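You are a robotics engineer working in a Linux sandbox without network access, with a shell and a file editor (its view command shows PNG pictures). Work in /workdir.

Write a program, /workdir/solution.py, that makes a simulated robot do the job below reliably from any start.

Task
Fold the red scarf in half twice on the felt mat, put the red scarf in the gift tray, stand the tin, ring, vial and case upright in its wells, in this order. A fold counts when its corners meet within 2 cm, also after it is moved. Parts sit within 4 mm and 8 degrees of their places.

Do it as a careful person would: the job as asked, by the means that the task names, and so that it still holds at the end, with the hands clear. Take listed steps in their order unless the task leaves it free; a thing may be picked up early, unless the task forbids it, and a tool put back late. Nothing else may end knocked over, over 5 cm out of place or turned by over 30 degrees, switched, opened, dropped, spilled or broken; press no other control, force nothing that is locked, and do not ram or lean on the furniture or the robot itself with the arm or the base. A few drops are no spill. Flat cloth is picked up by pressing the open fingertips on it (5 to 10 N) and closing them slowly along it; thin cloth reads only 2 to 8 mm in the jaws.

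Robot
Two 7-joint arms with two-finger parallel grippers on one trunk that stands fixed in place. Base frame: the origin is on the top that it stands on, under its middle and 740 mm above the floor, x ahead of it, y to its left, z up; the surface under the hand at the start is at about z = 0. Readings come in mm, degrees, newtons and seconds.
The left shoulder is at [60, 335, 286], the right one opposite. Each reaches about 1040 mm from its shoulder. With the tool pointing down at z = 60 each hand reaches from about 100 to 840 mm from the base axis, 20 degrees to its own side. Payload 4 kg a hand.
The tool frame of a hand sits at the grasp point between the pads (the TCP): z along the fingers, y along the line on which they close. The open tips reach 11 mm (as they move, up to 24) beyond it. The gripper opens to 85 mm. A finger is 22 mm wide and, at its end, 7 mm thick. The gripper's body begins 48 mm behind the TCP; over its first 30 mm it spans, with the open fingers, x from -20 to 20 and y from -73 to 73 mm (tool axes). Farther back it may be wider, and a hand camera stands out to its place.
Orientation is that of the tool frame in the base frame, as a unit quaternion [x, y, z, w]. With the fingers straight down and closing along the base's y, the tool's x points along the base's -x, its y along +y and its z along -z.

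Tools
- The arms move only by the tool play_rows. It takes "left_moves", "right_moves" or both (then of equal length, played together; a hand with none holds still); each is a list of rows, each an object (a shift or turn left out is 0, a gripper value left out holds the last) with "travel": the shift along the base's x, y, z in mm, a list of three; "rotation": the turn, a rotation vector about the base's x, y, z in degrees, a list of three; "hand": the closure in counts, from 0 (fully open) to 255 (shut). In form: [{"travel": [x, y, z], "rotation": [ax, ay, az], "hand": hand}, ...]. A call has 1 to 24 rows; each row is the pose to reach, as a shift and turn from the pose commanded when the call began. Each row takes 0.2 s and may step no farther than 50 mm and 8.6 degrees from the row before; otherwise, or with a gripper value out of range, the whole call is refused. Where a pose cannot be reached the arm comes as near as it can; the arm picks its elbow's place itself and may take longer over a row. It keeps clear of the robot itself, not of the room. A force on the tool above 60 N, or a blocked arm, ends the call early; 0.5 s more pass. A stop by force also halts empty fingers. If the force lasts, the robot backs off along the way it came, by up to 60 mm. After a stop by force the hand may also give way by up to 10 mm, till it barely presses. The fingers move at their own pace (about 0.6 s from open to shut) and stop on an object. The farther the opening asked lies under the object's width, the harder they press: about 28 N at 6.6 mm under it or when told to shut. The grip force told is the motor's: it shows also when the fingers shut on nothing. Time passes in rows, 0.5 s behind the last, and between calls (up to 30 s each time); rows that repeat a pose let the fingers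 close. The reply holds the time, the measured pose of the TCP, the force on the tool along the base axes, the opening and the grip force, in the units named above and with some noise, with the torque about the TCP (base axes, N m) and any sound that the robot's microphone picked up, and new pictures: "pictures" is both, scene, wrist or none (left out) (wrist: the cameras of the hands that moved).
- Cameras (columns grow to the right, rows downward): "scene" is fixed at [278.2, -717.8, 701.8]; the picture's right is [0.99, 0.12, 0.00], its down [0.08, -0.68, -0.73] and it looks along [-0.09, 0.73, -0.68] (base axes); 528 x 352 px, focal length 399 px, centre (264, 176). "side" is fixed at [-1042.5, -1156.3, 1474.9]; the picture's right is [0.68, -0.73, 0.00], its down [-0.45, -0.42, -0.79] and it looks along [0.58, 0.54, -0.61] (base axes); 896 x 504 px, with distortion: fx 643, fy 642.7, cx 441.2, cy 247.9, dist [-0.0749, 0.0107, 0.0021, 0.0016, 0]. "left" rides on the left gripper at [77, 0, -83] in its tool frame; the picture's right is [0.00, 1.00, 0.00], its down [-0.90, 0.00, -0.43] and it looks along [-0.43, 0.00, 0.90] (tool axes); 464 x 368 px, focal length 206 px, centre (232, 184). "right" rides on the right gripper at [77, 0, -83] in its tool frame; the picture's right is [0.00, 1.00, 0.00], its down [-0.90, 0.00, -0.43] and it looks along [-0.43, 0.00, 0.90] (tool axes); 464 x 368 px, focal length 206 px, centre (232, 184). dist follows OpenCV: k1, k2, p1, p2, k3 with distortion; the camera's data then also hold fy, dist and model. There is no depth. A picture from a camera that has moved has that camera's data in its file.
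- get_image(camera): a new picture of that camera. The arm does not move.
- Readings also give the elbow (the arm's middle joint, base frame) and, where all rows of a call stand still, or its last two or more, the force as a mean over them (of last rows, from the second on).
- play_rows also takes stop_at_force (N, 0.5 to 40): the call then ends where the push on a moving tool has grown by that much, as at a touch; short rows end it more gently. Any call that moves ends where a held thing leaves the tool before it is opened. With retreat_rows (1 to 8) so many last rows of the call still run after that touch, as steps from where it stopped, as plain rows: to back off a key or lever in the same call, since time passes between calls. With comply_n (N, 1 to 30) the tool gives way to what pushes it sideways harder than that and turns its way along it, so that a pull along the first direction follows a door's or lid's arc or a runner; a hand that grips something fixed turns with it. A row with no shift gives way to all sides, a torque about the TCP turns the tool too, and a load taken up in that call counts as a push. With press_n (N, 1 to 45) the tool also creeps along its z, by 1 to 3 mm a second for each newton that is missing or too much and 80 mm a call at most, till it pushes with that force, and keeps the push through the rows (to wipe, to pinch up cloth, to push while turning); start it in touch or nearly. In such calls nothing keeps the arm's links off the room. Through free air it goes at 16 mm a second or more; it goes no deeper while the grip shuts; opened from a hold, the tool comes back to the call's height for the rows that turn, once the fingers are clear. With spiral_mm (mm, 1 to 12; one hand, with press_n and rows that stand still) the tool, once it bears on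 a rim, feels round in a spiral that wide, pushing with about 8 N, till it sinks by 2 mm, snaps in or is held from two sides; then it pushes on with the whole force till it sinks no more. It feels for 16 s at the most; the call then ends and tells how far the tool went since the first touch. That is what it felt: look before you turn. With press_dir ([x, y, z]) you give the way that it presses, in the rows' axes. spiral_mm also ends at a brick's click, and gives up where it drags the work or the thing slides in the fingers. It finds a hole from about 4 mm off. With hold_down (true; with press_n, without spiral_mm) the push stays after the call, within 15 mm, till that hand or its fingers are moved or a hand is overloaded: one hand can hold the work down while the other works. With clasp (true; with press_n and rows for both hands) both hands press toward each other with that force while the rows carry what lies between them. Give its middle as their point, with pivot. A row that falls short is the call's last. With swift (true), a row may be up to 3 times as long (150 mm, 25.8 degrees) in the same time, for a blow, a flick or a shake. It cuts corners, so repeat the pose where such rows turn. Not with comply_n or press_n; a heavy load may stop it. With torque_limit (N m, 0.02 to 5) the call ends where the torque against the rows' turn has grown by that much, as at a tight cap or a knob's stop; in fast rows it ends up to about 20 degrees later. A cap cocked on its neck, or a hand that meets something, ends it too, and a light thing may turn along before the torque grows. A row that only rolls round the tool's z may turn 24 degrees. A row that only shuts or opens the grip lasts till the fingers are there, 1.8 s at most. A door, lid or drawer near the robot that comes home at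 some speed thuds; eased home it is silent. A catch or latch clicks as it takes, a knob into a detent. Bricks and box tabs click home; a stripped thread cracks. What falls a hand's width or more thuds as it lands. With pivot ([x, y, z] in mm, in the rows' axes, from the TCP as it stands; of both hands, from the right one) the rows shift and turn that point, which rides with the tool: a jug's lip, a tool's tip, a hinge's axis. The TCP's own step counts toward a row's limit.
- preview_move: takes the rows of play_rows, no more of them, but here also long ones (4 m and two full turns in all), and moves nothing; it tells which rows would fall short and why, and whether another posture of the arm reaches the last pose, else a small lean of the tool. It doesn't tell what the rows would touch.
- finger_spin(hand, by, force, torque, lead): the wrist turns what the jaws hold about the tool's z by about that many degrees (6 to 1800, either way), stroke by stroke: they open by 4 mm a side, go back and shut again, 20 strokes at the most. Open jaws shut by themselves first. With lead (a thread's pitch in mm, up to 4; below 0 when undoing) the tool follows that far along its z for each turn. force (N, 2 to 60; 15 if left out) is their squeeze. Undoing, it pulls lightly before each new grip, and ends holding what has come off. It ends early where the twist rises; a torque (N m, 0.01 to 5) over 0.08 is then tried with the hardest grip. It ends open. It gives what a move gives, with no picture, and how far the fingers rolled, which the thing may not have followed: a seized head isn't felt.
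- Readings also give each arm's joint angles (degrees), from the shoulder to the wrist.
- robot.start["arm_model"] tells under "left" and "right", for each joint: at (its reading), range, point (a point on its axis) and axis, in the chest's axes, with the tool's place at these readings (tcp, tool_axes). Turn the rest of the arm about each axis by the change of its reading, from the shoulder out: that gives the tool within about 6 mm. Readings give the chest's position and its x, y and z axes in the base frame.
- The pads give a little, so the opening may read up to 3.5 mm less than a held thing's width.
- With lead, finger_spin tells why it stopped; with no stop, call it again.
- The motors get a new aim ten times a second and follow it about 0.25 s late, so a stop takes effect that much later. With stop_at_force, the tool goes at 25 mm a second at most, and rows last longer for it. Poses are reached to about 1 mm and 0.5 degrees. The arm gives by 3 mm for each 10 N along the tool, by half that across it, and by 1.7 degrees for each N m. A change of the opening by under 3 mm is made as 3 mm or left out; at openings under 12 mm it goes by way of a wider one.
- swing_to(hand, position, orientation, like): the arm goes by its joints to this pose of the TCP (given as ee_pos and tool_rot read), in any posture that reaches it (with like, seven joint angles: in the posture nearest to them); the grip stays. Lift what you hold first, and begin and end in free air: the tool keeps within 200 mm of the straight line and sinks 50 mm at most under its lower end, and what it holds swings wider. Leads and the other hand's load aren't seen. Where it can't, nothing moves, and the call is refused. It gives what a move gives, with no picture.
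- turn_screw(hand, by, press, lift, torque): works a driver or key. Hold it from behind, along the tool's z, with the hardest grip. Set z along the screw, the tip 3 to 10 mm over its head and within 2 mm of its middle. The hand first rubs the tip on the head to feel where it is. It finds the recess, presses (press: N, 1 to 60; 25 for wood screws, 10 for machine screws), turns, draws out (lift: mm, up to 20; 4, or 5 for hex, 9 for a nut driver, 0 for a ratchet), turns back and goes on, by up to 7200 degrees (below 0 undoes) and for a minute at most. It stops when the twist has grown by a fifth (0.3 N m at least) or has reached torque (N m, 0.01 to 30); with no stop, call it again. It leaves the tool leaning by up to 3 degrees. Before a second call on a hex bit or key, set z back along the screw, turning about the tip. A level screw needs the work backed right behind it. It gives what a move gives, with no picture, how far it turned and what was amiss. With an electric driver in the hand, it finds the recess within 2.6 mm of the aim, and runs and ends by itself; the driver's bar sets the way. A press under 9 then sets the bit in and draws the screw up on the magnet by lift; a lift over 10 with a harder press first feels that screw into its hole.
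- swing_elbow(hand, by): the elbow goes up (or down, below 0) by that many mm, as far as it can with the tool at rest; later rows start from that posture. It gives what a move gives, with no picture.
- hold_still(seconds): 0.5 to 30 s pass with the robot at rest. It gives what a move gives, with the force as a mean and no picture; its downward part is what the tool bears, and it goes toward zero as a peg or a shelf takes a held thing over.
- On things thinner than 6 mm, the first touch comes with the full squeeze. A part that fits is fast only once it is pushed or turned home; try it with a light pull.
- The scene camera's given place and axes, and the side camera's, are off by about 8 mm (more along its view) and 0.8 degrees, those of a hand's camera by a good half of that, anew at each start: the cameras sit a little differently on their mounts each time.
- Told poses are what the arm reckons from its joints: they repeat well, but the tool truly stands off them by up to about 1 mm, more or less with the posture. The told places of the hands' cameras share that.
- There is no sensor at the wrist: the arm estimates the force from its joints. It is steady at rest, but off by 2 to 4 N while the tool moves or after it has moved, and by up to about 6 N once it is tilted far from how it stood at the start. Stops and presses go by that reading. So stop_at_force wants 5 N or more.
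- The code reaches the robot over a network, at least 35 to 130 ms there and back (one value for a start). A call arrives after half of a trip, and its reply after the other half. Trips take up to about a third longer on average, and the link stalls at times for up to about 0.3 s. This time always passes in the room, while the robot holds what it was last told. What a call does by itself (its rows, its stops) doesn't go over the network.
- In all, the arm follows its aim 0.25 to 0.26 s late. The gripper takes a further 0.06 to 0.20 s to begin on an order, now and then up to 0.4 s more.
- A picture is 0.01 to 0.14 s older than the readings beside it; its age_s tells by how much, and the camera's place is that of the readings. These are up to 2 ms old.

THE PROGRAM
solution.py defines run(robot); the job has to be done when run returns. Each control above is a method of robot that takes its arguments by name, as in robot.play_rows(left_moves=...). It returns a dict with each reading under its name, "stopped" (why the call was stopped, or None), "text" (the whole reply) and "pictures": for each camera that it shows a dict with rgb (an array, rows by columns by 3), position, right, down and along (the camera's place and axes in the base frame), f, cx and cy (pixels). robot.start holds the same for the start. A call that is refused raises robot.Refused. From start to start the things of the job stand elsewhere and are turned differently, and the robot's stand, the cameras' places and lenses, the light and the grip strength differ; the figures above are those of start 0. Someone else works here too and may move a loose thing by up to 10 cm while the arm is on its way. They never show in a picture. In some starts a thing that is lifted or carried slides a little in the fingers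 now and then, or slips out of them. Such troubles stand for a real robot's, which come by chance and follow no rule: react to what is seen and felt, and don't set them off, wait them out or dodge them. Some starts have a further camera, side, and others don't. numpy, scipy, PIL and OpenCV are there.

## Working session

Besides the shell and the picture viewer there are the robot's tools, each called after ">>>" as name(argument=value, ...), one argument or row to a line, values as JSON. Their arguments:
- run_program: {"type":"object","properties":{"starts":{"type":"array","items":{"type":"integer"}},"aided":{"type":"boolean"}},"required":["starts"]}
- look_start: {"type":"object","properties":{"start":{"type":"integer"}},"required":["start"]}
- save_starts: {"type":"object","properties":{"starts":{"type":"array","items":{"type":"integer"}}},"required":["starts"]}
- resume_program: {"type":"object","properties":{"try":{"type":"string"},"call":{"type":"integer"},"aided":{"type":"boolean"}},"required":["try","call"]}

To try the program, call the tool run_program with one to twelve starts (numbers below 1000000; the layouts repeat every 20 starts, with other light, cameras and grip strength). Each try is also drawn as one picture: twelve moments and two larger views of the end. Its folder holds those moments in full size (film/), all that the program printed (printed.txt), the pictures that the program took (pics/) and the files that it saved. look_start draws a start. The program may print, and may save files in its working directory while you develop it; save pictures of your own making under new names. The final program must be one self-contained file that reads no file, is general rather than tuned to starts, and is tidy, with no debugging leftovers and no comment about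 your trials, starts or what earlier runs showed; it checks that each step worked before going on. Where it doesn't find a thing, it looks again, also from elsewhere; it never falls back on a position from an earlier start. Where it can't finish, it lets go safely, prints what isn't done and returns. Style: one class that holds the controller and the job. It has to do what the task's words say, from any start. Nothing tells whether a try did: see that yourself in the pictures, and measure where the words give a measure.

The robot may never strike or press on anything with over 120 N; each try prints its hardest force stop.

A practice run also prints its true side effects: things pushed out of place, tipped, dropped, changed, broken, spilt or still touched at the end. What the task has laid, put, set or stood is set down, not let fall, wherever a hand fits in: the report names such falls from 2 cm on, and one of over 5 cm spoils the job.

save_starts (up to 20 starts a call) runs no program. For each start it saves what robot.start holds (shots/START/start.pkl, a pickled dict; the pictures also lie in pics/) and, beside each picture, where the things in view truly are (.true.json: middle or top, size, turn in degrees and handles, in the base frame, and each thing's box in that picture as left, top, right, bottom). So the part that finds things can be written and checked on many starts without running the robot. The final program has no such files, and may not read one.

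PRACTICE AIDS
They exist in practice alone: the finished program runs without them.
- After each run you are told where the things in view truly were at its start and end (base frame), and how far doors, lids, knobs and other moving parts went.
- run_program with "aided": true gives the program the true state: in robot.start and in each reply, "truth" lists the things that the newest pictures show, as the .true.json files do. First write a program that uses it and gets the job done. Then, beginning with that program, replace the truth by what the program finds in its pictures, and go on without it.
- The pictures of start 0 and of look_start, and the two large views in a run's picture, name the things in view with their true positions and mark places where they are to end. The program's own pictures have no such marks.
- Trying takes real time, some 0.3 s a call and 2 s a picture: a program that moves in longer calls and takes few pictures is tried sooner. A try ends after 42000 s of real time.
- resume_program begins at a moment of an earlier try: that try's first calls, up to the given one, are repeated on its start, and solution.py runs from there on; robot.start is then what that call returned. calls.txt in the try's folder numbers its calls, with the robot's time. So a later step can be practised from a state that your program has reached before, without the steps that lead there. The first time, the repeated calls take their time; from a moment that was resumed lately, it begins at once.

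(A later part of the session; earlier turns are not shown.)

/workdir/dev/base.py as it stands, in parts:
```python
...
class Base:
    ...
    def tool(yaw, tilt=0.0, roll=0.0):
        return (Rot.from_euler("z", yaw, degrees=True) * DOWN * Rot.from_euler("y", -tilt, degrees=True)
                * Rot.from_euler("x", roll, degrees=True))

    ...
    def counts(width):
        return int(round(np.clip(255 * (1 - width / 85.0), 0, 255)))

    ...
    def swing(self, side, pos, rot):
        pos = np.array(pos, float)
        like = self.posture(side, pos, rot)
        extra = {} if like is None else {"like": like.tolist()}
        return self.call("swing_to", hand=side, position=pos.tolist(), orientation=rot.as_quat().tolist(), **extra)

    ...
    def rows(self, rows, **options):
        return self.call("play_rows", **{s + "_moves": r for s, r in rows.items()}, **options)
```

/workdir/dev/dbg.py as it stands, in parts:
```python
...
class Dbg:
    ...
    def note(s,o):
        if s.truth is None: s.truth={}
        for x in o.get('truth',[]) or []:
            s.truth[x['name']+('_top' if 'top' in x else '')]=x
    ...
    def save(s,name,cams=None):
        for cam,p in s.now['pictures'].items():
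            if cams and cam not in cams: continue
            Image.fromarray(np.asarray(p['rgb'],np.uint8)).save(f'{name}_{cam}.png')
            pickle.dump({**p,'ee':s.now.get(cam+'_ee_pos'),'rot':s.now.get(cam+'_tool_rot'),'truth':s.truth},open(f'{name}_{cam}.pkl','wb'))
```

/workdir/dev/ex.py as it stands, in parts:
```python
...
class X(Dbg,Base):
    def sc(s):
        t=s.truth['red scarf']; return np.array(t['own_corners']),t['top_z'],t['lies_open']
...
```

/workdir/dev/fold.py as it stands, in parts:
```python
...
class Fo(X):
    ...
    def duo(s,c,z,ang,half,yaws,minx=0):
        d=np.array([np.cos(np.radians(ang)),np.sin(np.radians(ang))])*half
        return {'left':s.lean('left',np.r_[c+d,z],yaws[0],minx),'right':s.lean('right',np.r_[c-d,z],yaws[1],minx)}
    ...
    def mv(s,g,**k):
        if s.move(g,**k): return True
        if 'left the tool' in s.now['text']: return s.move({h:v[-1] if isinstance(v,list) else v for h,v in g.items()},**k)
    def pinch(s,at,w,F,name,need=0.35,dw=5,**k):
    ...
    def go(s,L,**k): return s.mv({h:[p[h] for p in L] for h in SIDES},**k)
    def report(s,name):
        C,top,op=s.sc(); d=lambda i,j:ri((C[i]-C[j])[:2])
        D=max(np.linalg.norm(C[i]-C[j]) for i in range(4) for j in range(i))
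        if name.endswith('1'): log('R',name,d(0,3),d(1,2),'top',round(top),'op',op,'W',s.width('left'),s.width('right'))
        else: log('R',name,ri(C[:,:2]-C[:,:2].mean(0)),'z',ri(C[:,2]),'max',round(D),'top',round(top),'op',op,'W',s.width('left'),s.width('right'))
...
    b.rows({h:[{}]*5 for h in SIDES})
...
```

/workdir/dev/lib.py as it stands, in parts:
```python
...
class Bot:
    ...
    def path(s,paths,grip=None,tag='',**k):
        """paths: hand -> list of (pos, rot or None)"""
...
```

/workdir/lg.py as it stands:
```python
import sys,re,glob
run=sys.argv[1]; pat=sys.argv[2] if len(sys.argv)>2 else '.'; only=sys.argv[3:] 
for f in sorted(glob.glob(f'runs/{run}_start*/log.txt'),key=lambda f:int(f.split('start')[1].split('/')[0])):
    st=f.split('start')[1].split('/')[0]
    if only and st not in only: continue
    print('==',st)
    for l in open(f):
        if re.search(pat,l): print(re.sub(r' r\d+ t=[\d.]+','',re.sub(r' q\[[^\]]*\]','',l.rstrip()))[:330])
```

>>> run_program(
  starts=[0,20,40,60,80,100,120,140,160,180,200,220],
  aided=true,
)

```text
start 0: the program ran to its end; ended at 99 s after 33 calls; force stops 0; side effects: none; picture: runs/020_start0/film.png
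truly, at the start (base frame, mm): red scarf middle [400.0, 353.0, 3.0], its own corners [[220.0, 533.0, 3.0], [220.0, 173.0, 3.0], [580.0, 173.0, 3.0], [580.0, 533.0, 3.0]], 100% lying open; felt mat top [460.0, 373.0, 3.0], turned 90.0 degrees; gift tray top [292.0, -37.0, 4.0], turned 90.0 degrees; hair pin tin middle [81.0, -224.0, 13.0], turned -163.0 degrees; wooden scarf ring middle [187.0, -309.0, 13.0], turned 4.0 degrees; glitter vial middle [101.0, -143.0, 21.0], turned -26.0 degrees; brooch case middle [392.0, -306.0, 15.0], turned -133.0 degrees; small wicker basket middle [504.0, -78.0, 20.0], turned -91.0 degrees; gift tray middle [292.0, -77.0, 15.0], turned -90.0 degrees; bare hair stick middle [232.0, -446.0, 22.0], turned -90.0 degrees
truly, at the end (base frame, mm): red scarf middle [504.0, 291.0, 8.0], its own corners [[399.0, 236.0, 3.0], [414.0, 205.0, 4.0], [423.0, 193.0, 3.0], [429.0, 215.0, 3.0]], 23% lying open; felt mat top [460.0, 373.0, 3.0], turned 90.0 degrees; gift tray top [292.0, -37.0, 4.0], turned 90.0 degrees; hair pin tin middle [81.0, -224.0, 13.0], turned -163.0 degrees; wooden scarf ring middle [187.0, -309.0, 13.0], turned 4.0 degrees; glitter vial middle [101.0, -143.0, 21.0], turned -26.0 degrees; brooch case middle [392.0, -306.0, 15.0], turned -133.0 degrees; small wicker basket middle [504.0, -78.0, 20.0], turned -91.0 degrees; gift tray middle [292.0, -77.0, 15.0], turned -90.0 degrees

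start 20: the program ran to its end; ended at 108 s after 41 calls; force stops 0; side effects: none; picture: runs/020_start20/film.png
truly, at the start (base frame, mm): red scarf middle [400.0, 353.0, 3.0], its own corners [[220.0, 533.0, 3.0], [220.0, 173.0, 3.0], [580.0, 173.0, 3.0], [580.0, 533.0, 3.0]], 100% lying open; felt mat top [460.0, 373.0, 3.0], turned 90.0 degrees; gift tray top [292.0, -38.0, 4.0], turned 90.0 degrees; hair pin tin middle [81.0, -224.0, 13.0], turned -163.0 degrees; wooden scarf ring middle [187.0, -309.0, 13.0], turned 4.0 degrees; glitter vial middle [101.0, -143.0, 21.0], turned -26.0 degrees; brooch case middle [392.0, -306.0, 15.0], turned -133.0 degrees; small wicker basket middle [504.0, -79.0, 20.0], turned -91.0 degrees; gift tray middle [292.0, -78.0, 15.0], turned -90.0 degrees; hair stick pattern card middle [619.0, -645.0, 133.0], turned -90.0 degrees; bare hair stick middle [232.0, -447.0, 22.0], turned -90.0 degrees; bare hair stick middle [232.0, -485.0, 22.0], turned -90.0 degrees
truly, at the end (base frame, mm): red scarf middle [489.0, 299.0, 10.0], its own corners [[386.0, 226.0, 3.0], [405.0, 239.0, 8.0], [403.0, 224.0, 8.0], [415.0, 206.0, 3.0]], 22% lying open; felt mat top [460.0, 373.0, 3.0], turned 90.0 degrees; gift tray top [292.0, -38.0, 4.0], turned 90.0 degrees; hair pin tin middle [81.0, -224.0, 13.0], turned -163.0 degrees; wooden scarf ring middle [187.0, -309.0, 13.0], turned 4.0 degrees; glitter vial middle [101.0, -143.0, 21.0], turned -26.0 degrees; brooch case middle [392.0, -306.0, 15.0], turned -133.0 degrees; small wicker basket middle [504.0, -79.0, 20.0], turned -91.0 degrees; gift tray middle [292.0, -78.0, 15.0], turned -90.0 degrees; folded teal t-shirt middle [345.0, 768.0, 31.0], turned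 -89.0 degrees

start 40: the program ran to its end; ended at 89 s after 33 calls; force stops 0; side effects: none; picture: runs/020_start40/film.png
truly, at the start (base frame, mm): red scarf middle [400.0, 353.0, 3.0], its own corners [[220.0, 533.0, 3.0], [220.0, 173.0, 3.0], [580.0, 173.0, 3.0], [580.0, 533.0, 3.0]], 100% lying open; felt mat top [460.0, 373.0, 3.0], turned 90.0 degrees; gift tray top [292.0, -37.0, 4.0], turned 90.0 degrees; hair pin tin middle [81.0, -224.0, 13.0], turned -163.0 degrees; wooden scarf ring middle [187.0, -309.0, 13.0], turned 4.0 degrees; glitter vial middle [101.0, -143.0, 21.0], turned -26.0 degrees; brooch case middle [392.0, -306.0, 15.0], turned -133.0 degrees; small wicker basket middle [504.0, -78.0, 20.0], turned -91.0 degrees; gift tray middle [292.0, -77.0, 15.0], turned -90.0 degrees
truly, at the end (base frame, mm): red scarf middle [465.0, 335.0, 10.0], its own corners [[360.0, 412.0, 3.0], [367.0, 417.0, 34.0], [401.0, 205.0, 4.0], [411.0, 215.0, 3.0]], 29% lying open; felt mat top [460.0, 373.0, 3.0], turned 90.0 degrees; gift tray top [292.0, -37.0, 4.0], turned 90.0 degrees; hair pin tin middle [81.0, -224.0, 13.0], turned -163.0 degrees; wooden scarf ring middle [187.0, -309.0, 13.0], turned 4.0 degrees; glitter vial middle [101.0, -143.0, 21.0], turned -26.0 degrees; brooch case middle [392.0, -306.0, 15.0], turned -133.0 degrees; small wicker basket middle [504.0, -78.0, 20.0], turned -91.0 degrees; gift tray middle [292.0, -77.0, 15.0], turned -90.0 degrees; folded teal t-shirt middle [345.0, 768.0, 31.0], turned -89.0 degrees

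start 60: the program ran to its end; ended at 81 s after 30 calls; force stops 0; side effects: none; picture: runs/020_start60/film.png
truly, at the start (base frame, mm): red scarf middle [400.0, 353.0, 3.0], its own corners [[220.0, 533.0, 3.0], [220.0, 173.0, 3.0], [580.0, 173.0, 3.0], [580.0, 533.0, 3.0]], 100% lying open; felt mat top [460.0, 373.0, 3.0], turned 90.0 degrees; gift tray top [292.0, -38.0, 4.0], turned 90.0 degrees; hair pin tin middle [81.0, -224.0, 13.0], turned -163.0 degrees; wooden scarf ring middle [187.0, -309.0, 13.0], turned 4.0 degrees; glitter vial middle [101.0, -143.0, 21.0], turned -26.0 degrees; brooch case middle [392.0, -306.0, 15.0], turned -133.0 degrees; small wicker basket middle [504.0, -79.0, 20.0], turned -91.0 degrees; gift tray middle [292.0, -78.0, 15.0], turned -90.0 degrees; hair stick pattern card middle [619.0, -645.0, 133.0], turned -90.0 degrees; bare hair stick middle [232.0, -447.0, 22.0], turned -90.0 degrees; bare hair stick middle [232.0, -485.0, 22.0], turned -90.0 degrees; stick rest middle [210.0, -485.0, 11.0], turned -90.0 degrees
truly, at the end (base frame, mm): red scarf middle [440.0, 244.0, 21.0], its own corners [[523.0, 206.0, 3.0], [290.0, 295.0, 3.0], [436.0, 121.0, 8.0], [409.0, 198.0, 24.0]], 24% lying open; felt mat top [460.0, 373.0, 3.0], turned 90.0 degrees; gift tray top [292.0, -38.0, 4.0], turned 90.0 degrees; hair pin tin middle [81.0, -224.0, 13.0], turned -163.0 degrees; wooden scarf ring middle [187.0, -309.0, 13.0], turned 4.0 degrees; glitter vial middle [101.0, -143.0, 21.0], turned -26.0 degrees; brooch case middle [392.0, -306.0, 15.0], turned -133.0 degrees; small wicker basket middle [504.0, -79.0, 20.0], turned -91.0 degrees; gift tray middle [292.0, -78.0, 15.0], turned -90.0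 degrees

start 80: the program ran to its end; ended at 81 s after 30 calls; force stops 0; side effects: none; picture: runs/020_start80/film.png
truly, at the start (base frame, mm): red scarf middle [400.0, 353.0, 3.0], its own corners [[220.0, 533.0, 3.0], [220.0, 173.0, 3.0], [580.0, 173.0, 3.0], [580.0, 533.0, 3.0]], 100% lying open; felt mat top [460.0, 373.0, 3.0], turned 90.0 degrees; gift tray top [292.0, -37.0, 4.0], turned 90.0 degrees; hair pin tin middle [81.0, -224.0, 13.0], turned -163.0 degrees; wooden scarf ring middle [187.0, -309.0, 13.0], turned 4.0 degrees; glitter vial middle [101.0, -143.0, 21.0], turned -26.0 degrees; brooch case middle [392.0, -306.0, 15.0], turned -133.0 degrees; small wicker basket middle [504.0, -78.0, 20.0], turned -91.0 degrees; gift tray middle [292.0, -77.0, 15.0], turned -90.0 degrees; bare hair stick middle [232.0, -446.0, 22.0], turned -90.0 degrees
truly, at the end (base frame, mm): red scarf middle [472.0, 315.0, 13.0], its own corners [[367.0, 355.0, 3.0], [365.0, 380.0, 23.0], [403.0, 191.0, 3.0], [440.0, 192.0, 3.0]], 29% lying open; felt mat top [460.0, 373.0, 3.0], turned 90.0 degrees; gift tray top [292.0, -37.0, 4.0], turned 90.0 degrees; hair pin tin middle [81.0, -224.0, 13.0], turned -163.0 degrees; wooden scarf ring middle [187.0, -309.0, 13.0], turned 4.0 degrees; glitter vial middle [101.0, -143.0, 21.0], turned -26.0 degrees; brooch case middle [392.0, -306.0, 15.0], turned -133.0 degrees; small wicker basket middle [504.0, -78.0, 20.0], turned -91.0 degrees; gift tray middle [292.0, -77.0, 15.0], turned -90.0 degrees

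start 100: the program ran to its end; ended at 120 s after 46 calls; force stops 0; side effects: none; picture: runs/020_start100/film.png
truly, at the start (base frame, mm): red scarf middle [400.0, 353.0, 3.0], its own corners [[220.0, 533.0, 3.0], [220.0, 173.0, 3.0], [580.0, 173.0, 3.0], [580.0, 533.0, 3.0]], 100% lying open; felt mat top [460.0, 373.0, 3.0], turned 90.0 degrees; gift tray top [292.0, -37.0, 4.0], turned 90.0 degrees; hair pin tin middle [81.0, -224.0, 13.0], turned -163.0 degrees; wooden scarf ring middle [187.0, -309.0, 13.0], turned 4.0 degrees; glitter vial middle [101.0, -143.0, 21.0], turned -26.0 degrees; brooch case middle [392.0, -306.0, 15.0], turned -133.0 degrees; small wicker basket middle [504.0, -78.0, 20.0], turned -91.0 degrees; gift tray middle [292.0, -77.0, 15.0], turned -90.0 degrees
truly, at the end (base frame, mm): red scarf middle [481.0, 288.0, 11.0], its own corners [[380.0, 202.0, 3.0], [400.0, 205.0, 10.0], [398.0, 219.0, 17.0], [411.0, 211.0, 3.0]], 21% lying open; felt mat top [460.0, 373.0, 3.0], turned 90.0 degrees; gift tray top [292.0, -37.0, 4.0], turned 90.0 degrees; hair pin tin middle [81.0, -224.0, 13.0], turned -163.0 degrees; wooden scarf ring middle [187.0, -309.0, 13.0], turned 4.0 degrees; glitter vial middle [101.0, -143.0, 21.0], turned -26.0 degrees; brooch case middle [392.0, -306.0, 15.0], turned -133.0 degrees; small wicker basket middle [504.0, -78.0, 20.0], turned -91.0 degrees; gift tray middle [292.0, -77.0, 15.0], turned -90.0 degrees

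start 120: the program ran to its end; ended at 93 s after 37 calls; force stops 0; side effects: none; picture: runs/020_start120/film.png
truly, at the start (base frame, mm): red scarf middle [400.0, 353.0, 3.0], its own corners [[220.0, 533.0, 3.0], [220.0, 173.0, 3.0], [580.0, 173.0, 3.0], [580.0, 533.0, 3.0]], 100% lying open; felt mat top [460.0, 373.0, 3.0], turned 90.0 degrees; gift tray top [292.0, -37.0, 4.0], turned 90.0 degrees; hair pin tin middle [81.0, -224.0, 13.0], turned -163.0 degrees; wooden scarf ring middle [187.0, -309.0, 13.0], turned 4.0 degrees; glitter vial middle [101.0, -143.0, 21.0], turned -26.0 degrees; brooch case middle [392.0, -306.0, 15.0], turned -133.0 degrees; small wicker basket middle [504.0, -78.0, 20.0], turned -91.0 degrees; gift tray middle [292.0, -77.0, 15.0], turned -90.0 degrees; bare hair stick middle [232.0, -446.0, 22.0], turned -90.0 degrees
truly, at the end (base frame, mm): red scarf middle [479.0, 283.0, 10.0], its own corners [[391.0, 186.0, 3.0], [392.0, 208.0, 19.0], [396.0, 211.0, 19.0], [413.0, 190.0, 3.0]], 23% lying open; felt mat top [460.0, 373.0, 3.0], turned 90.0 degrees; gift tray top [292.0, -37.0, 4.0], turned 90.0 degrees; hair pin tin middle [81.0, -224.0, 13.0], turned -163.0 degrees; wooden scarf ring middle [187.0, -309.0, 13.0], turned 4.0 degrees; glitter vial middle [101.0, -143.0, 21.0], turned -26.0 degrees; brooch case middle [392.0, -306.0, 15.0], turned -133.0 degrees; small wicker basket middle [504.0, -78.0, 20.0], turned -91.0 degrees; gift tray middle [292.0, -77.0, 15.0], turned -90.0 degrees

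start 140: the program ran to its end; ended at 64 s after 26 calls; force stops 0; side effects: neckerchief is still touched; picture: runs/020_start140/film.png
truly, at the start (base frame, mm): red scarf middle [400.0, 353.0, 3.0], its own corners [[220.0, 533.0, 3.0], [220.0, 173.0, 3.0], [580.0, 173.0, 3.0], [580.0, 533.0, 3.0]], 100% lying open; felt mat top [460.0, 373.0, 3.0], turned 90.0 degrees; gift tray top [292.0, -37.0, 4.0], turned 90.0 degrees; hair pin tin middle [81.0, -224.0, 13.0], turned -163.0 degrees; wooden scarf ring middle [187.0, -309.0, 13.0], turned 4.0 degrees; glitter vial middle [101.0, -143.0, 21.0], turned -26.0 degrees; brooch case middle [392.0, -306.0, 15.0], turned -133.0 degrees; small wicker basket middle [504.0, -78.0, 20.0], turned -91.0 degrees; gift tray middle [292.0, -77.0, 15.0], turned -90.0 degrees; bare hair stick middle [232.0, -446.0, 22.0], turned -90.0 degrees
truly, at the end (base frame, mm): red scarf middle [402.0, 351.0, 3.0], its own corners [[267.0, 534.0, 3.0], [272.0, 174.0, 3.0], [530.0, 168.0, 3.0], [534.0, 528.0, 3.0]], 76% lying open; felt mat top [460.0, 373.0, 3.0], turned 90.0 degrees; gift tray top [292.0, -37.0, 4.0], turned 90.0 degrees; hair pin tin middle [81.0, -224.0, 13.0], turned -163.0 degrees; wooden scarf ring middle [187.0, -309.0, 13.0], turned 4.0 degrees; glitter vial middle [101.0, -143.0, 21.0], turned -26.0 degrees; brooch case middle [392.0, -306.0, 15.0], turned -133.0 degrees; folded teal t-shirt middle [345.0, 768.0, 31.0], turned -89.0 degrees; folded teal t-shirt middle [355.0, 772.0, 10.0], turned -91.0 degrees; small wicker basket middle [504.0, -78.0, 20.0], turned -91.0 degrees; gift tray middle [292.0, -77.0, 15.0], turned -90.0 degrees; wicker basket middle [645.0,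 843.0, 45.0], turned -90.0 degrees; teal t-shirt middle [648.0, 852.0, 40.0], its own corners (two of the hem, then the upper outer ends) [[569.0, 847.0, 9.0], [641.0, 856.0, 9.0], [697.0, 754.0, 9.0], [593.0, 929.0, 9.0]], the middle of its top edge [732.0, 830.0, 13.0], 20% lying open

start 160: the program ran to its end; ended at 61 s after 26 calls; force stops 0; side effects: none; picture: runs/020_start160/film.png
truly, at the start (base frame, mm): red scarf middle [400.0, 353.0, 3.0], its own corners [[220.0, 533.0, 3.0], [220.0, 173.0, 3.0], [580.0, 173.0, 3.0], [580.0, 533.0, 3.0]], 100% lying open; felt mat top [460.0, 373.0, 3.0], turned 90.0 degrees; gift tray top [292.0, -37.0, 4.0], turned 90.0 degrees; hair pin tin middle [81.0, -224.0, 13.0], turned -163.0 degrees; wooden scarf ring middle [187.0, -309.0, 13.0], turned 4.0 degrees; glitter vial middle [101.0, -143.0, 21.0], turned -26.0 degrees; brooch case middle [392.0, -306.0, 15.0], turned -133.0 degrees; small wicker basket middle [504.0, -78.0, 20.0], turned -91.0 degrees; gift tray middle [292.0, -77.0, 15.0], turned -90.0 degrees
truly, at the end (base frame, mm): red scarf middle [402.0, 349.0, 3.0], its own corners [[266.0, 532.0, 3.0], [268.0, 172.0, 3.0], [530.0, 164.0, 3.0], [535.0, 524.0, 3.0]], 77% lying open; felt mat top [460.0, 373.0, 3.0], turned 90.0 degrees; gift tray top [292.0, -37.0, 4.0], turned 90.0 degrees; hair pin tin middle [81.0, -224.0, 13.0], turned -163.0 degrees; wooden scarf ring middle [187.0, -309.0, 13.0], turned 4.0 degrees; glitter vial middle [101.0, -143.0, 21.0], turned -26.0 degrees; brooch case middle [392.0, -306.0, 15.0], turned -133.0 degrees; folded teal t-shirt middle [345.0, 768.0, 31.0], turned -89.0 degrees; folded teal t-shirt middle [355.0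, 772.0, 10.0], turned -91.0 degrees; small wicker basket middle [504.0, -78.0, 20.0], turned -91.0 degrees; gift tray middle [292.0, -77.0, 15.0], turned -90.0 degrees; wicker basket middle [645.0, 843.0, 45.0], turned -90.0 degrees; teal t-shirt middle [648.0, 852.0, 40.0], its own corners (two of the hem, then the upper outer ends) [[569.0, 847.0, 9.0], [641.0, 856.0, 9.0], [697.0, 754.0, 9.0], [593.0, 929.0, 9.0]], the middle of its top edge [732.0, 830.0, 13.0], 20% lying open

start 180: the program ran to its end; ended at 59 s after 26 calls; force stops 0; side effects: none; picture: runs/020_start180/film.png
truly, at the start (base frame, mm): red scarf middle [400.0, 353.0, 3.0], its own corners [[220.0, 533.0, 3.0], [220.0, 173.0, 3.0], [580.0, 173.0, 3.0], [580.0, 533.0, 3.0]], 100% lying open; felt mat top [460.0, 373.0, 3.0], turned 90.0 degrees; gift tray top [292.0, -38.0, 4.0], turned 90.0 degrees; hair pin tin middle [81.0, -224.0, 13.0], turned -163.0 degrees; wooden scarf ring middle [187.0, -309.0, 13.0], turned 4.0 degrees; glitter vial middle [101.0, -143.0, 21.0], turned -26.0 degrees; brooch case middle [392.0, -306.0, 15.0], turned -133.0 degrees; small wicker basket middle [504.0, -79.0, 20.0], turned -91.0 degrees; gift tray middle [292.0, -78.0, 15.0], turned -90.0 degrees
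truly, at the end (base frame, mm): red scarf middle [403.0, 357.0, 3.0], its own corners [[268.0, 545.0, 3.0], [251.0, 185.0, 3.0], [546.0, 174.0, 3.0], [539.0, 534.0, 3.0]], 82% lying open; felt mat top [460.0, 373.0, 3.0], turned 90.0 degrees; gift tray top [292.0, -38.0, 4.0], turned 90.0 degrees; hair pin tin middle [81.0, -224.0, 13.0], turned -163.0 degrees; wooden scarf ring middle [187.0, -309.0, 13.0], turned 4.0 degrees; glitter vial middle [101.0, -143.0, 21.0], turned -26.0 degrees; brooch case middle [392.0, -306.0, 15.0], turned -133.0 degrees; folded teal t-shirt middle [345.0, 768.0, 31.0], turned -89.0 degrees; folded teal t-shirt middle [355.0, 772.0, 10.0], turned -91.0 degrees; small wicker basket middle [504.0, -79.0, 20.0], turned -91.0 degrees; gift tray middle [292.0, -78.0, 15.0], turned -90.0 degrees; wicker basket middle [645.0, 842.0, 45.0], turned -90.0 degrees; teal t-shirt middle [648.0, 852.0, 40.0], its own corners (two of the hem, then the upper outer ends) [[569.0, 847.0, 9.0], [641.0, 856.0, 9.0], [697.0, 753.0, 9.0], [593.0, 929.0, 9.0]], the middle of its top edge [732.0, 829.0, 13.0], 20% lying open

start 200: the program ran to its end; ended at 125 s after 30 calls; force stops 0; side effects: neckerchief is still touched; picture: runs/020_start200/film.png
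truly, at the start (base frame, mm): red scarf middle [400.0, 353.0, 3.0], its own corners [[220.0, 533.0, 3.0], [220.0, 173.0, 3.0], [580.0, 173.0, 3.0], [580.0, 533.0, 3.0]], 100% lying open; felt mat top [460.0, 373.0, 3.0], turned 90.0 degrees; gift tray top [292.0, -37.0, 4.0], turned 90.0 degrees; hair pin tin middle [81.0, -224.0, 13.0], turned -163.0 degrees; wooden scarf ring middle [187.0, -309.0, 13.0], turned 4.0 degrees; glitter vial middle [101.0, -143.0, 21.0], turned -26.0 degrees; brooch case middle [392.0, -306.0, 15.0], turned -133.0 degrees; small wicker basket middle [504.0, -78.0, 20.0], turned -91.0 degrees; gift tray middle [292.0, -77.0, 15.0], turned -90.0 degrees
truly, at the end (base frame, mm): red scarf middle [507.0, 295.0, 22.0], its own corners [[468.0, 233.0, 3.0], [428.0, 257.0, 3.0], [437.0, 221.0, 4.0], [525.0, 226.0, 3.0]], 16% lying open; felt mat top [460.0, 373.0, 3.0], turned 90.0 degrees; gift tray top [292.0, -37.0, 4.0], turned 90.0 degrees; hair pin tin middle [81.0, -224.0, 13.0], turned -163.0 degrees; wooden scarf ring middle [187.0, -309.0, 13.0], turned 4.0 degrees; glitter vial middle [101.0, -143.0, 21.0], turned -26.0 degrees; brooch case middle [392.0, -306.0, 15.0], turned -133.0 degrees; small wicker basket middle [504.0, -78.0, 20.0], turned -91.0 degrees; folded teal t-shirt middle [345.0, 768.0, 31.0], turned -89.0 degrees; folded teal t-shirt middle [355.0, 772.0, 10.0], turned -91.0 degrees; gift tray middle [292.0, -77.0, 15.0], turned -90.0 degrees

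start 220: the program crashed; ended at 61 s after 20 calls; force stops 0; side effects: neckerchief is still touched; picture: runs/020_start220/film.png
truly, at the start (base frame, mm): red scarf middle [400.0, 353.0, 3.0], its own corners [[220.0, 533.0, 3.0], [220.0, 173.0, 3.0], [580.0, 173.0, 3.0], [580.0, 533.0, 3.0]], 100% lying open; felt mat top [460.0, 373.0, 3.0], turned 90.0 degrees; gift tray top [292.0, -37.0, 4.0], turned 90.0 degrees; hair pin tin middle [81.0, -224.0, 13.0], turned -163.0 degrees; wooden scarf ring middle [187.0, -309.0, 13.0], turned 4.0 degrees; glitter vial middle [101.0, -143.0, 21.0], turned -26.0 degrees; brooch case middle [392.0, -306.0, 15.0], turned -133.0 degrees; small wicker basket middle [504.0, -78.0, 20.0], turned -91.0 degrees; gift tray middle [292.0, -77.0, 15.0], turned -90.0 degrees
truly, at the end (base frame, mm): red scarf middle [442.0, 313.0, 53.0], its own corners [[576.0, 265.0, 3.0], [309.0, 281.0, 3.0], [344.0, 260.0, 4.0], [529.0, 252.0, 4.0]], 26% lying open; felt mat top [460.0, 373.0, 3.0], turned 90.0 degrees; gift tray top [292.0, -37.0, 4.0], turned 90.0 degrees; hair pin tin middle [81.0, -224.0, 13.0], turned -163.0 degrees; wooden scarf ring middle [187.0, -309.0, 13.0], turned 4.0 degrees; glitter vial middle [101.0, -143.0, 21.0], turned -26.0 degrees; brooch case middle [392.0, -306.0, 15.0], turned -133.0 degrees; small wicker basket middle [504.0, -78.0, 20.0], turned -91.0 degrees; gift tray middle [292.0, -77.0, 15.0], turned -90.0 degrees; folded teal t-shirt middle [345.0, 768.0, 31.0], turned -89.0 degrees
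solution.py:27: RuntimeWarning: invalid value encountered in sqrt
  D=pl[1]-pr[1]-15-(0 if F2 else -e); dy=D-np.sqrt(D*D-lift**2)
solution.py:34: RuntimeWarning: invalid value encountered in sqrt
  ang=lift/D; pr[1]+=D-np.sqrt(D*D-lift**2)*1.0
Traceback (most recent call last):
  File "solution.py", line 35, in run
    b.tag='down'; b.mv({'right':R(80)},pictures='wrist'); b.save('seed'); b.mv({'right':R(2.5)})
                  ~~~~^^^^^^^^^^^^^^^^^^^^^^^^^^^^^^^^^^
  File "/workdir/dev/fold.py", line 29, in mv
    if s.move(g,**k): return True
       ~~~~~~^^^^^^^
  File "/workdir/dev/base.py", line 103, in move
    n = max(1, *(int(np.ceil(max(np.linalg.norm(legs[s][0] - last[s][0]) / step,
  File "/workdir/dev/base.py", line 103, in <genexpr>
    n = max(1, *(int(np.ceil(max(np.linalg.norm(legs[s][0] - last[s][0]) / step,
                 ~~~^^^^^^^^^^^^^^^^^^^^^^^^^^^^^^^^^^^^^^^^^^^^^^^^^^^^^^^^^^^^
ValueError: cannot convert float NaN to integer
```

```bash
cd /workdir && python3 lg.py 020 '^(PAR|P [fp]|R (fold1|seed2|b2|lift2|fold2))' | sed 's/off,t,e,w,F,lift//; s/w 33 F 42//'; grep -l -E 'reach|leant' runs/020*/log.txt
```

```text
== 0
PAR  (0, 0, 14, 70, 4, 0)
P f1  {'left': [(0.0, 21), (2.0, 20)], 'right': [(2.0, 21)]}
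R fold1 [8,1] [7,-3] top 16 op 0.47 W 22.0 22.0
P p 1.0 base 137.0
R b2 [[-15,16],[-36,1],[23,8],[40,-3]] top 33.0 2.0 2.0
R lift2 [[14,22],[-6,-8],[-24,-17],[16,4]] z [37,60,72,68] max 65 top 232 op 0.05 W 2.0 2.0
R fold2 [[-17,24],[-2,-7],[7,-19],[13,3]] z [3,4,3,3] max 49 top 37 op 0.23 W 26.0 26.0
== 20
PAR  (0, 0, 14, 70, 8, 0)
P f1  {'left': [(1.6, 18)], 'right': [(0.0, 18), (0.4, 20), (2.0, 29)]}
R fold1 [4,4] [6,13] top 26 op 0.46 W 21.6 22.0
P p -8.5 base 118.5
R b2 [[-20,10],[-38,-1],[31,-3],[38,-2]] top 32.0 2.0 2.0
R lift2 [[12,-5],[-12,18],[-16,10],[16,-23]] z [40,65,67,66] max 50 top 230 op 0.07 W 2.0 2.0
R fold2 [[-16,2],[3,15],[1,0],[13,-18]] z [3,8,8,3] max 35 top 37 op 0.22 W 26.0 26.0
== 40
PAR  (0, 0, 14, 50, 4, 0)
P f1  {'left': [(0.0, 4), (2.0, 18)], 'right': [(0.0, 4), (2.0, 18)]}
R fold1 [8,4] [8,-1] top 20 op 0.46 W 22.0 22.0
P p -1.5 base 124.0
R b2 [[-5,19],[-27,4],[4,18],[26,-5]] top 27.0 1.6 1.6
R lift2 [[38,80],[-39,75],[-2,-81],[4,-74]] z [3,3,57,60] max 174 top 223 op 0.1 W 1.6 1.6
R fold2 [[-25,100],[-18,105],[16,-107],[26,-97]] z [3,34,4,3] max 217 top 46 op 0.29 W 25.6 25.6
== 60
PAR  (0, 0, 14, 40, 4, 40)
P f1  {'left': [(1.6, 19)], 'right': [(1.6, 19)]}
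R fold1 [2,2] [2,9] top 21 op 0.48 W 21.6 21.6
P p -5.5 base 139.0
R seed2 [[-3,23],[-2,23],[2,19],[4,18]] top 18.0 0.0 39.5
R b2 [[-3,23],[-22,7],[2,18],[27,-5]] top 20.0 0.0 1.6
R lift2 [[180,20],[-174,30],[-11,-48],[5,0]] z [3,3,71,53] max 354 top 222 op 0.25 W 0.0 1.6
R fold2 [[108,1],[-124,90],[22,-84],[-6,-7]] z [3,3,8,24] max 249 top 58 op 0.24 W 26.0 25.5
== 80
PAR  (0, 10, -3, 40, 25, 40)
P f1  {'left': [(1.5, 23)], 'right': [(2.0, 23)]}
R fold1 [3,-1] [3,2] top 22 op 0.49 W 21.6 22.0
P p -0.5 base 160.5
R seed2 [[-2,23],[-2,24],[4,24],[5,24]] top 57.0 1.5 41.6
R b2 [[-21,5],[-35,-3],[21,9],[23,6]] top 57.0 1.5 1.5
R lift2 [[32,68],[-36,72],[-30,-66],[34,-74]] z [3,3,55,65] max 173 top 221 op 0.14 W 1.5 1.5
R fold2 [[-27,76],[-29,100],[9,-88],[46,-88]] z [3,23,3,3] max 203 top 56 op 0.29 W 25.6 25.6
== 100
PAR  (5, 10, 1, 36, 25, 40)
P f1  {'left': [(0.0, 18), (1.6, 19)], 'right': [(0.0, 18), (0.0, 19), (1.6, 20)]}
R fold1 [9,-13] [9,-26] top 23 op 0.47 W 22.1 22.4
P p 26.0 base 148.0
R seed2 [[-3,27],[-9,24],[5,24],[17,20]] top 50.0 1.6 38.1
R b2 [[-22,2],[-32,-2],[27,10],[31,-1]] top 51.0 1.6 1.6
R lift2 [[43,-6],[-33,-4],[-42,11],[31,0]] z [38,60,65,62] max 91 top 226 op 0.11 W 1.6 1.6
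R fold2 [[-17,-7],[3,-4],[1,10],[14,2]] z [3,10,17,3] max 32 top 31 op 0.21 W 25.6 25.6
== 120
PAR  (5, 20, 3, 36, 25, 40)
P f1  {'left': [(1.2, 18)], 'right': [(0.9, 18), (2.1, 24)]}
R fold1 [1,-15] [1,-11] top 16 op 0.49 W 21.9 21.6
P p 13.0 base 153.5
R seed2 [[-1,26],[-4,31],[7,30],[13,30]] top 57.0 1.5 37.2
R b2 [[-15,14],[-28,12],[30,6],[29,6]] top 57.0 1.5 2.1
R lift2 [[13,-13],[-22,13],[-20,10],[28,-9]] z [41,49,60,62] max 56 top 227 op 0.07 W 1.5 2.1
R fold2 [[-7,-13],[-6,9],[-2,12],[15,-9]] z [3,19,19,3] max 32 top 32 op 0.23 W 25.5 26.1
== 140
PAR  (5, 5, -2, 36, 15, 40)
P f1  {'left': [(0.0, 3), (0.9, 3), (0.0, 7)], 'right': [(0.9, 3), (0.0, 3), (2.1, 7)]}
== 160
PAR  (5, 10, 1, 45, 10, 0)
P f1  {'left': [(0.0, 3), (0.0, 3), (0.0, 3)], 'right': [(0.0, 3), (0.0, 3), (0.0, 3)]}
== 180
PAR  (7.5, 10, 2, 36, 25, 40)
P f1  {'left': [(0.7, 3), (0.0, 3), (0.0, 4)], 'right': [(1.1, 3), (0.4, 4)]}
== 200
PAR  (0, 0, 35, 50, 0, 110)
P f1  {'left': [(2.0, 25)], 'right': [(2.0, 25)]}
R fold1 [1,0] [1,9] top 21 op 0.5 W 22.1 22.1
P p -4.5 base 121.0
R seed2 [[-36,62],[-49,54],[47,48],[70,41]] top 128.0 1.7 49.6
R b2 [[-80,60],[-91,67],[62,52],[107,38]] top 123.0 1.7 2.0
R lift2 [[19,-14],[-19,28],[-40,-2],[40,-12]] z [106,74,107,134] max 94 top 267 op 0.1 W 1.7 2.0
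R fold2 [[4,-1],[-36,23],[-28,-13],[60,-8]] z [3,3,4,3] max 102 top 86 op 0.16 W 25.5 26.0
== 220
PAR  (0, 0, 30, 60, 0, 140)
P f1  {'left': [(2.0, 25)], 'right': [(1.6, 25)]}
R fold1 [1,1] [1,7] top 23 op 0.5 W 22.0 21.6
P p -4.0 base 122.5
R seed2 [[-43,72],[-89,60],[50,69],[86,55]] top 151.0 1.6 60.8
runs/020_start200/log.txt
```

```bash
cd /workdir
python3 - <<'EOF'
s=open('/workdir/dev/fold.py').read()
i=s.index('def fold1')
s=s[:i]+'''LAY=((30,222),(55,190),(255,50),(280,36))
def fold1(b,th=6,F=42,w=33):
    c=np.array(b.truth['red scarf']['centre'][:2]); H=161; Y=(90,90)
    for h,sg in (('left',1),('right',-1)): b.swing(h,np.r_[c+[0,sg*H],150],b.tool(90+th))
    if not b.pinch({'left':(c+[0,H],90+th),'right':(c-[0,H],90+th)},w,F,'f1',dw=0,need=1.0): return
    H-=2; c0=np.array([c[0]-135,np.clip(100,c[1]-70,c[1]+110)])
    b.tag='lift'; b.go([b.duo(c,100,90,H,Y),b.duo(c,235,90,H,Y),b.duo(c0,235,90,H,Y,265)],step=35)
    b.rows({h:[{}]*5 for h in SIDES})
    b.tag='lay'; b.go([b.duo(c0+[x,0],z,90,H,Y,265) for x,z in LAY],step=25); b.report('lay1')
    return c,c0+[280,0],H
'''
open('/workdir/dev/fold.py','w').write(s)
EOF
cat > solution.py <<'EOF'
import sys; sys.path.insert(0,'/workdir/dev')
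from fold import *
def run(robot):
    b=Fo(robot); b.note(robot.start); k=START//20%12
    beta=(90,60,35)[k%3]; w2,ins=((50,18),(60,28))[k//3%2]; log('PAR',beta,w2,ins)
    r=fold1(b)
    if r is None: return
    c,O,H=r; bay=c+[-108,-390]
    b.tag='open'; b.rows({'right':[{'hand':b.counts(22)}]})
    b.tag='away'; b.mv({'right':[np.r_[O+[5,-H],90],np.r_[O+[-60,-H-190],170]]})
    P=[]
    for f in np.radians(np.arange(15,181,15)):
        s=H*0.88*np.sin(f)
        P.append((np.r_[O+[-s*np.cos(np.radians(beta))-25*f/np.pi,H*np.cos(f)],36+s*np.sin(np.radians(beta))+20*f/np.pi],b.tool(90+np.degrees(f))))
    P.append((np.r_[O+[0,-H],40],b.tool(270)))
    b.tag='flip'; b.mv({'left':P},step=25); b.report('flip2')
    b.tag='open'; b.rows({'left':[{'hand':b.counts(22)}]})
    b.tag='up'; b.mv({'left':[np.r_[O+[5,-H],90],np.r_[O+[-50,-70],190]]},pictures='wrist'); b.save('flip'); log('R flipped',ri(b.sc()[0][:,:2]-O),b.sc()[1])
    h2=(H-22)/2; m=O+[10-ins+w2/2,-22-h2]; Y=(270,90)
    b.go([b.duo(m,120,90,h2,Y)])
    if not b.pinch({'left':(m+[0,h2],270),'right':(m-[0,h2],90)},w2,8,'f2',keep=1,z=6,need=1): return
    m[0]=b.pos('left')[0]; c0=np.array([c[0]-135,m[1]+40])
    b.tag='lift'; b.go([b.duo(m+[-15,0],70,90,h2,Y),b.duo(m+[-120,0],200,90,h2,Y),b.duo(c0,240,90,h2,Y,265)],step=30)
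    b.rows({h:[{}]*5 for h in SIDES},pictures='both'); b.save('hang'); b.report('lift2')
    b.tag='lay2'; b.go([b.duo(c0+[x,0],z+3,90,h2,Y,265) for x,z in LAY],step=25); b.report('lay2'); e=c0+[280,0]
    b.tag='open'; b.rows({h:[{'hand':b.counts(26)}] for h in SIDES})
    b.tag='up'; b.go([b.duo(e+[5,0],90,90,h2,Y),b.duo(e+[-70,0],200,90,h2+20,Y)],pictures='wrist'); b.save('f2'); b.report('fold2')
EOF
```

```text
(no output)
```

>>> run_program(
  starts=[0,20,40,60,80,100],
  aided=true,
)

```text
start 0: the program ran to its end; ended at 76 s after 26 calls; force stops 0; side effects: none; picture: runs/021_start0/film.png
truly, at the start (base frame, mm): red scarf middle [400.0, 353.0, 3.0], its own corners [[220.0, 533.0, 3.0], [220.0, 173.0, 3.0], [580.0, 173.0, 3.0], [580.0, 533.0, 3.0]], 100% lying open; felt mat top [460.0, 373.0, 3.0], turned 90.0 degrees; gift tray top [292.0, -37.0, 4.0], turned 90.0 degrees; hair pin tin middle [81.0, -224.0, 13.0], turned -163.0 degrees; wooden scarf ring middle [187.0, -309.0, 13.0], turned 4.0 degrees; glitter vial middle [101.0, -143.0, 21.0], turned -26.0 degrees; brooch case middle [392.0, -306.0, 15.0], turned -133.0 degrees; small wicker basket middle [504.0, -78.0, 20.0], turned -91.0 degrees; gift tray middle [292.0, -77.0, 15.0], turned -90.0 degrees; bare hair stick middle [232.0, -446.0, 22.0], turned -90.0 degrees
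truly, at the end (base frame, mm): red scarf middle [488.0, 245.0, 11.0], its own corners [[417.0, 175.0, 3.0], [372.0, 230.0, 12.0], [351.0, 273.0, 8.0], [407.0, 188.0, 8.0]], 27% lying open; felt mat top [460.0, 373.0, 3.0], turned 90.0 degrees; gift tray top [292.0, -37.0, 4.0], turned 90.0 degrees; hair pin tin middle [81.0, -224.0, 13.0], turned -163.0 degrees; wooden scarf ring middle [187.0, -309.0, 13.0], turned 4.0 degrees; glitter vial middle [101.0, -143.0, 21.0], turned -26.0 degrees; brooch case middle [392.0, -306.0, 15.0], turned -133.0 degrees; small wicker basket middle [504.0, -78.0, 20.0], turned -91.0 degrees; gift tray middle [292.0, -77.0, 15.0], turned -90.0 degrees

start 20: the program ran to its end; ended at 80 s after 36 calls; force stops 0; side effects: neckerchief is still touched; picture: runs/021_start20/film.png
truly, at the start (base frame, mm): red scarf middle [400.0, 353.0, 3.0], its own corners [[220.0, 533.0, 3.0], [220.0, 173.0, 3.0], [580.0, 173.0, 3.0], [580.0, 533.0, 3.0]], 100% lying open; felt mat top [460.0, 373.0, 3.0], turned 90.0 degrees; gift tray top [292.0, -38.0, 4.0], turned 90.0 degrees; hair pin tin middle [81.0, -224.0, 13.0], turned -163.0 degrees; wooden scarf ring middle [187.0, -309.0, 13.0], turned 4.0 degrees; glitter vial middle [101.0, -143.0, 21.0], turned -26.0 degrees; brooch case middle [392.0, -306.0, 15.0], turned -133.0 degrees; small wicker basket middle [504.0, -79.0, 20.0], turned -91.0 degrees; gift tray middle [292.0, -78.0, 15.0], turned -90.0 degrees; hair stick pattern card middle [619.0, -645.0, 133.0], turned -90.0 degrees; bare hair stick middle [232.0, -447.0, 22.0], turned -90.0 degrees; bare hair stick middle [232.0, -485.0, 22.0], turned -90.0 degrees
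truly, at the end (base frame, mm): red scarf middle [506.0, 145.0, 17.0], its own corners [[459.0, 152.0, 4.0], [438.0, 39.0, 15.0], [459.0, 60.0, 8.0], [463.0, 176.0, 4.0]], 18% lying open; felt mat top [460.0, 373.0, 3.0], turned 90.0 degrees; gift tray top [292.0, -38.0, 4.0], turned 90.0 degrees; hair pin tin middle [81.0, -224.0, 13.0], turned -163.0 degrees; wooden scarf ring middle [187.0, -309.0, 13.0], turned 4.0 degrees; glitter vial middle [101.0, -143.0, 21.0], turned -26.0 degrees; brooch case middle [392.0, -306.0, 15.0], turned -133.0 degrees; small wicker basket middle [504.0, -79.0, 20.0], turned -91.0 degrees; gift tray middle [292.0, -78.0, 15.0], turned -90.0 degrees

start 40: the program ran to its end; ended at 102 s after 40 calls; force stops 0; side effects: none; picture: runs/021_start40/film.png
truly, at the start (base frame, mm): red scarf middle [400.0, 353.0, 3.0], its own corners [[220.0, 533.0, 3.0], [220.0, 173.0, 3.0], [580.0, 173.0, 3.0], [580.0, 533.0, 3.0]], 100% lying open; felt mat top [460.0, 373.0, 3.0], turned 90.0 degrees; gift tray top [292.0, -37.0, 4.0], turned 90.0 degrees; hair pin tin middle [81.0, -224.0, 13.0], turned -163.0 degrees; wooden scarf ring middle [187.0, -309.0, 13.0], turned 4.0 degrees; glitter vial middle [101.0, -143.0, 21.0], turned -26.0 degrees; brooch case middle [392.0, -306.0, 15.0], turned -133.0 degrees; small wicker basket middle [504.0, -78.0, 20.0], turned -91.0 degrees; gift tray middle [292.0, -77.0, 15.0], turned -90.0 degrees
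truly, at the end (base frame, mm): red scarf middle [463.0, 288.0, 13.0], its own corners [[404.0, 140.0, 3.0], [353.0, 400.0, 8.0], [343.0, 424.0, 10.0], [402.0, 152.0, 4.0]], 30% lying open; felt mat top [460.0, 373.0, 3.0], turned 90.0 degrees; gift tray top [292.0, -37.0, 4.0], turned 90.0 degrees; hair pin tin middle [81.0, -224.0, 13.0], turned -163.0 degrees; wooden scarf ring middle [187.0, -309.0, 13.0], turned 4.0 degrees; glitter vial middle [101.0, -143.0, 21.0], turned -26.0 degrees; brooch case middle [392.0, -306.0, 15.0], turned -133.0 degrees; small wicker basket middle [504.0, -78.0, 20.0], turned -91.0 degrees; gift tray middle [292.0, -77.0, 15.0], turned -90.0 degrees

start 60: the program ran to its end; ended at 77 s after 26 calls; force stops 0; side effects: none; picture: runs/021_start60/film.png
truly, at the start (base frame, mm): red scarf middle [400.0, 353.0, 3.0], its own corners [[220.0, 533.0, 3.0], [220.0, 173.0, 3.0], [580.0, 173.0, 3.0], [580.0, 533.0, 3.0]], 100% lying open; felt mat top [460.0, 373.0, 3.0], turned 90.0 degrees; gift tray top [292.0, -38.0, 4.0], turned 90.0 degrees; hair pin tin middle [81.0, -224.0, 13.0], turned -163.0 degrees; wooden scarf ring middle [187.0, -309.0, 13.0], turned 4.0 degrees; glitter vial middle [101.0, -143.0, 21.0], turned -26.0 degrees; brooch case middle [392.0, -306.0, 15.0], turned -133.0 degrees; small wicker basket middle [504.0, -79.0, 20.0], turned -91.0 degrees; gift tray middle [292.0, -78.0, 15.0], turned -90.0 degrees; hair stick pattern card middle [619.0, -645.0, 133.0], turned -90.0 degrees; bare hair stick middle [232.0, -447.0, 22.0], turned -90.0 degrees; bare hair stick middle [232.0, -485.0, 22.0], turned -90.0 degrees; stick rest middle [210.0, -485.0, 11.0], turned -90.0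 degrees
truly, at the end (base frame, mm): red scarf middle [503.0, 225.0, 10.0], its own corners [[431.0, 125.0, 3.0], [402.0, 172.0, 4.0], [401.0, 172.0, 3.0], [424.0, 187.0, 4.0]], 22% lying open; felt mat top [460.0, 373.0, 3.0], turned 90.0 degrees; gift tray top [292.0, -38.0, 4.0], turned 90.0 degrees; hair pin tin middle [81.0, -224.0, 13.0], turned -163.0 degrees; wooden scarf ring middle [187.0, -309.0, 13.0], turned 4.0 degrees; glitter vial middle [101.0, -143.0, 21.0], turned -26.0 degrees; brooch case middle [392.0, -306.0, 15.0], turned -133.0 degrees; small wicker basket middle [504.0, -79.0, 20.0], turned -91.0 degrees; gift tray middle [292.0, -78.0, 15.0], turned -90.0 degrees

start 80: the program ran to its end; ended at 76 s after 26 calls; force stops 0; side effects: none; picture: runs/021_start80/film.png
truly, at the start (base frame, mm): red scarf middle [400.0, 353.0, 3.0], its own corners [[220.0, 533.0, 3.0], [220.0, 173.0, 3.0], [580.0, 173.0, 3.0], [580.0, 533.0, 3.0]], 100% lying open; felt mat top [460.0, 373.0, 3.0], turned 90.0 degrees; gift tray top [292.0, -37.0, 4.0], turned 90.0 degrees; hair pin tin middle [81.0, -224.0, 13.0], turned -163.0 degrees; wooden scarf ring middle [187.0, -309.0, 13.0], turned 4.0 degrees; glitter vial middle [101.0, -143.0, 21.0], turned -26.0 degrees; brooch case middle [392.0, -306.0, 15.0], turned -133.0 degrees; small wicker basket middle [504.0, -78.0, 20.0], turned -91.0 degrees; gift tray middle [292.0, -77.0, 15.0], turned -90.0 degrees; bare hair stick middle [232.0, -446.0, 22.0], turned -90.0 degrees
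truly, at the end (base frame, mm): red scarf middle [491.0, 226.0, 9.0], its own corners [[410.0, 136.0, 8.0], [403.0, 148.0, 4.0], [405.0, 152.0, 3.0], [409.0, 151.0, 9.0]], 22% lying open; felt mat top [460.0, 373.0, 3.0], turned 90.0 degrees; gift tray top [292.0, -37.0, 4.0], turned 90.0 degrees; hair pin tin middle [81.0, -224.0, 13.0], turned -163.0 degrees; wooden scarf ring middle [187.0, -309.0, 13.0], turned 4.0 degrees; glitter vial middle [101.0, -143.0, 21.0], turned -26.0 degrees; brooch case middle [392.0, -306.0, 15.0], turned -133.0 degrees; small wicker basket middle [504.0, -78.0, 20.0], turned -91.0 degrees; gift tray middle [292.0, -77.0, 15.0], turned -90.0 degrees

start 100: the program ran to its end; ended at 75 s after 26 calls; force stops 0; side effects: none; picture: runs/021_start100/film.png
truly, at the start (base frame, mm): red scarf middle [400.0, 353.0, 3.0], its own corners [[220.0, 533.0, 3.0], [220.0, 173.0, 3.0], [580.0, 173.0, 3.0], [580.0, 533.0, 3.0]], 100% lying open; felt mat top [460.0, 373.0, 3.0], turned 90.0 degrees; gift tray top [292.0, -37.0, 4.0], turned 90.0 degrees; hair pin tin middle [81.0, -224.0, 13.0], turned -163.0 degrees; wooden scarf ring middle [187.0, -309.0, 13.0], turned 4.0 degrees; glitter vial middle [101.0, -143.0, 21.0], turned -26.0 degrees; brooch case middle [392.0, -306.0, 15.0], turned -133.0 degrees; small wicker basket middle [504.0, -78.0, 20.0], turned -91.0 degrees; gift tray middle [292.0, -77.0, 15.0], turned -90.0 degrees
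truly, at the end (base frame, mm): red scarf middle [488.0, 226.0, 7.0], its own corners [[416.0, 122.0, 3.0], [403.0, 146.0, 4.0], [403.0, 146.0, 3.0], [401.0, 149.0, 4.0]], 23% lying open; felt mat top [460.0, 373.0, 3.0], turned 90.0 degrees; gift tray top [292.0, -37.0, 4.0], turned 90.0 degrees; hair pin tin middle [81.0, -224.0, 13.0], turned -163.0 degrees; wooden scarf ring middle [187.0, -309.0, 13.0], turned 4.0 degrees; glitter vial middle [101.0, -143.0, 21.0], turned -26.0 degrees; brooch case middle [392.0, -306.0, 15.0], turned -133.0 degrees; small wicker basket middle [504.0, -78.0, 20.0], turned -91.0 degrees; gift tray middle [292.0, -77.0, 15.0], turned -90.0 degrees
```

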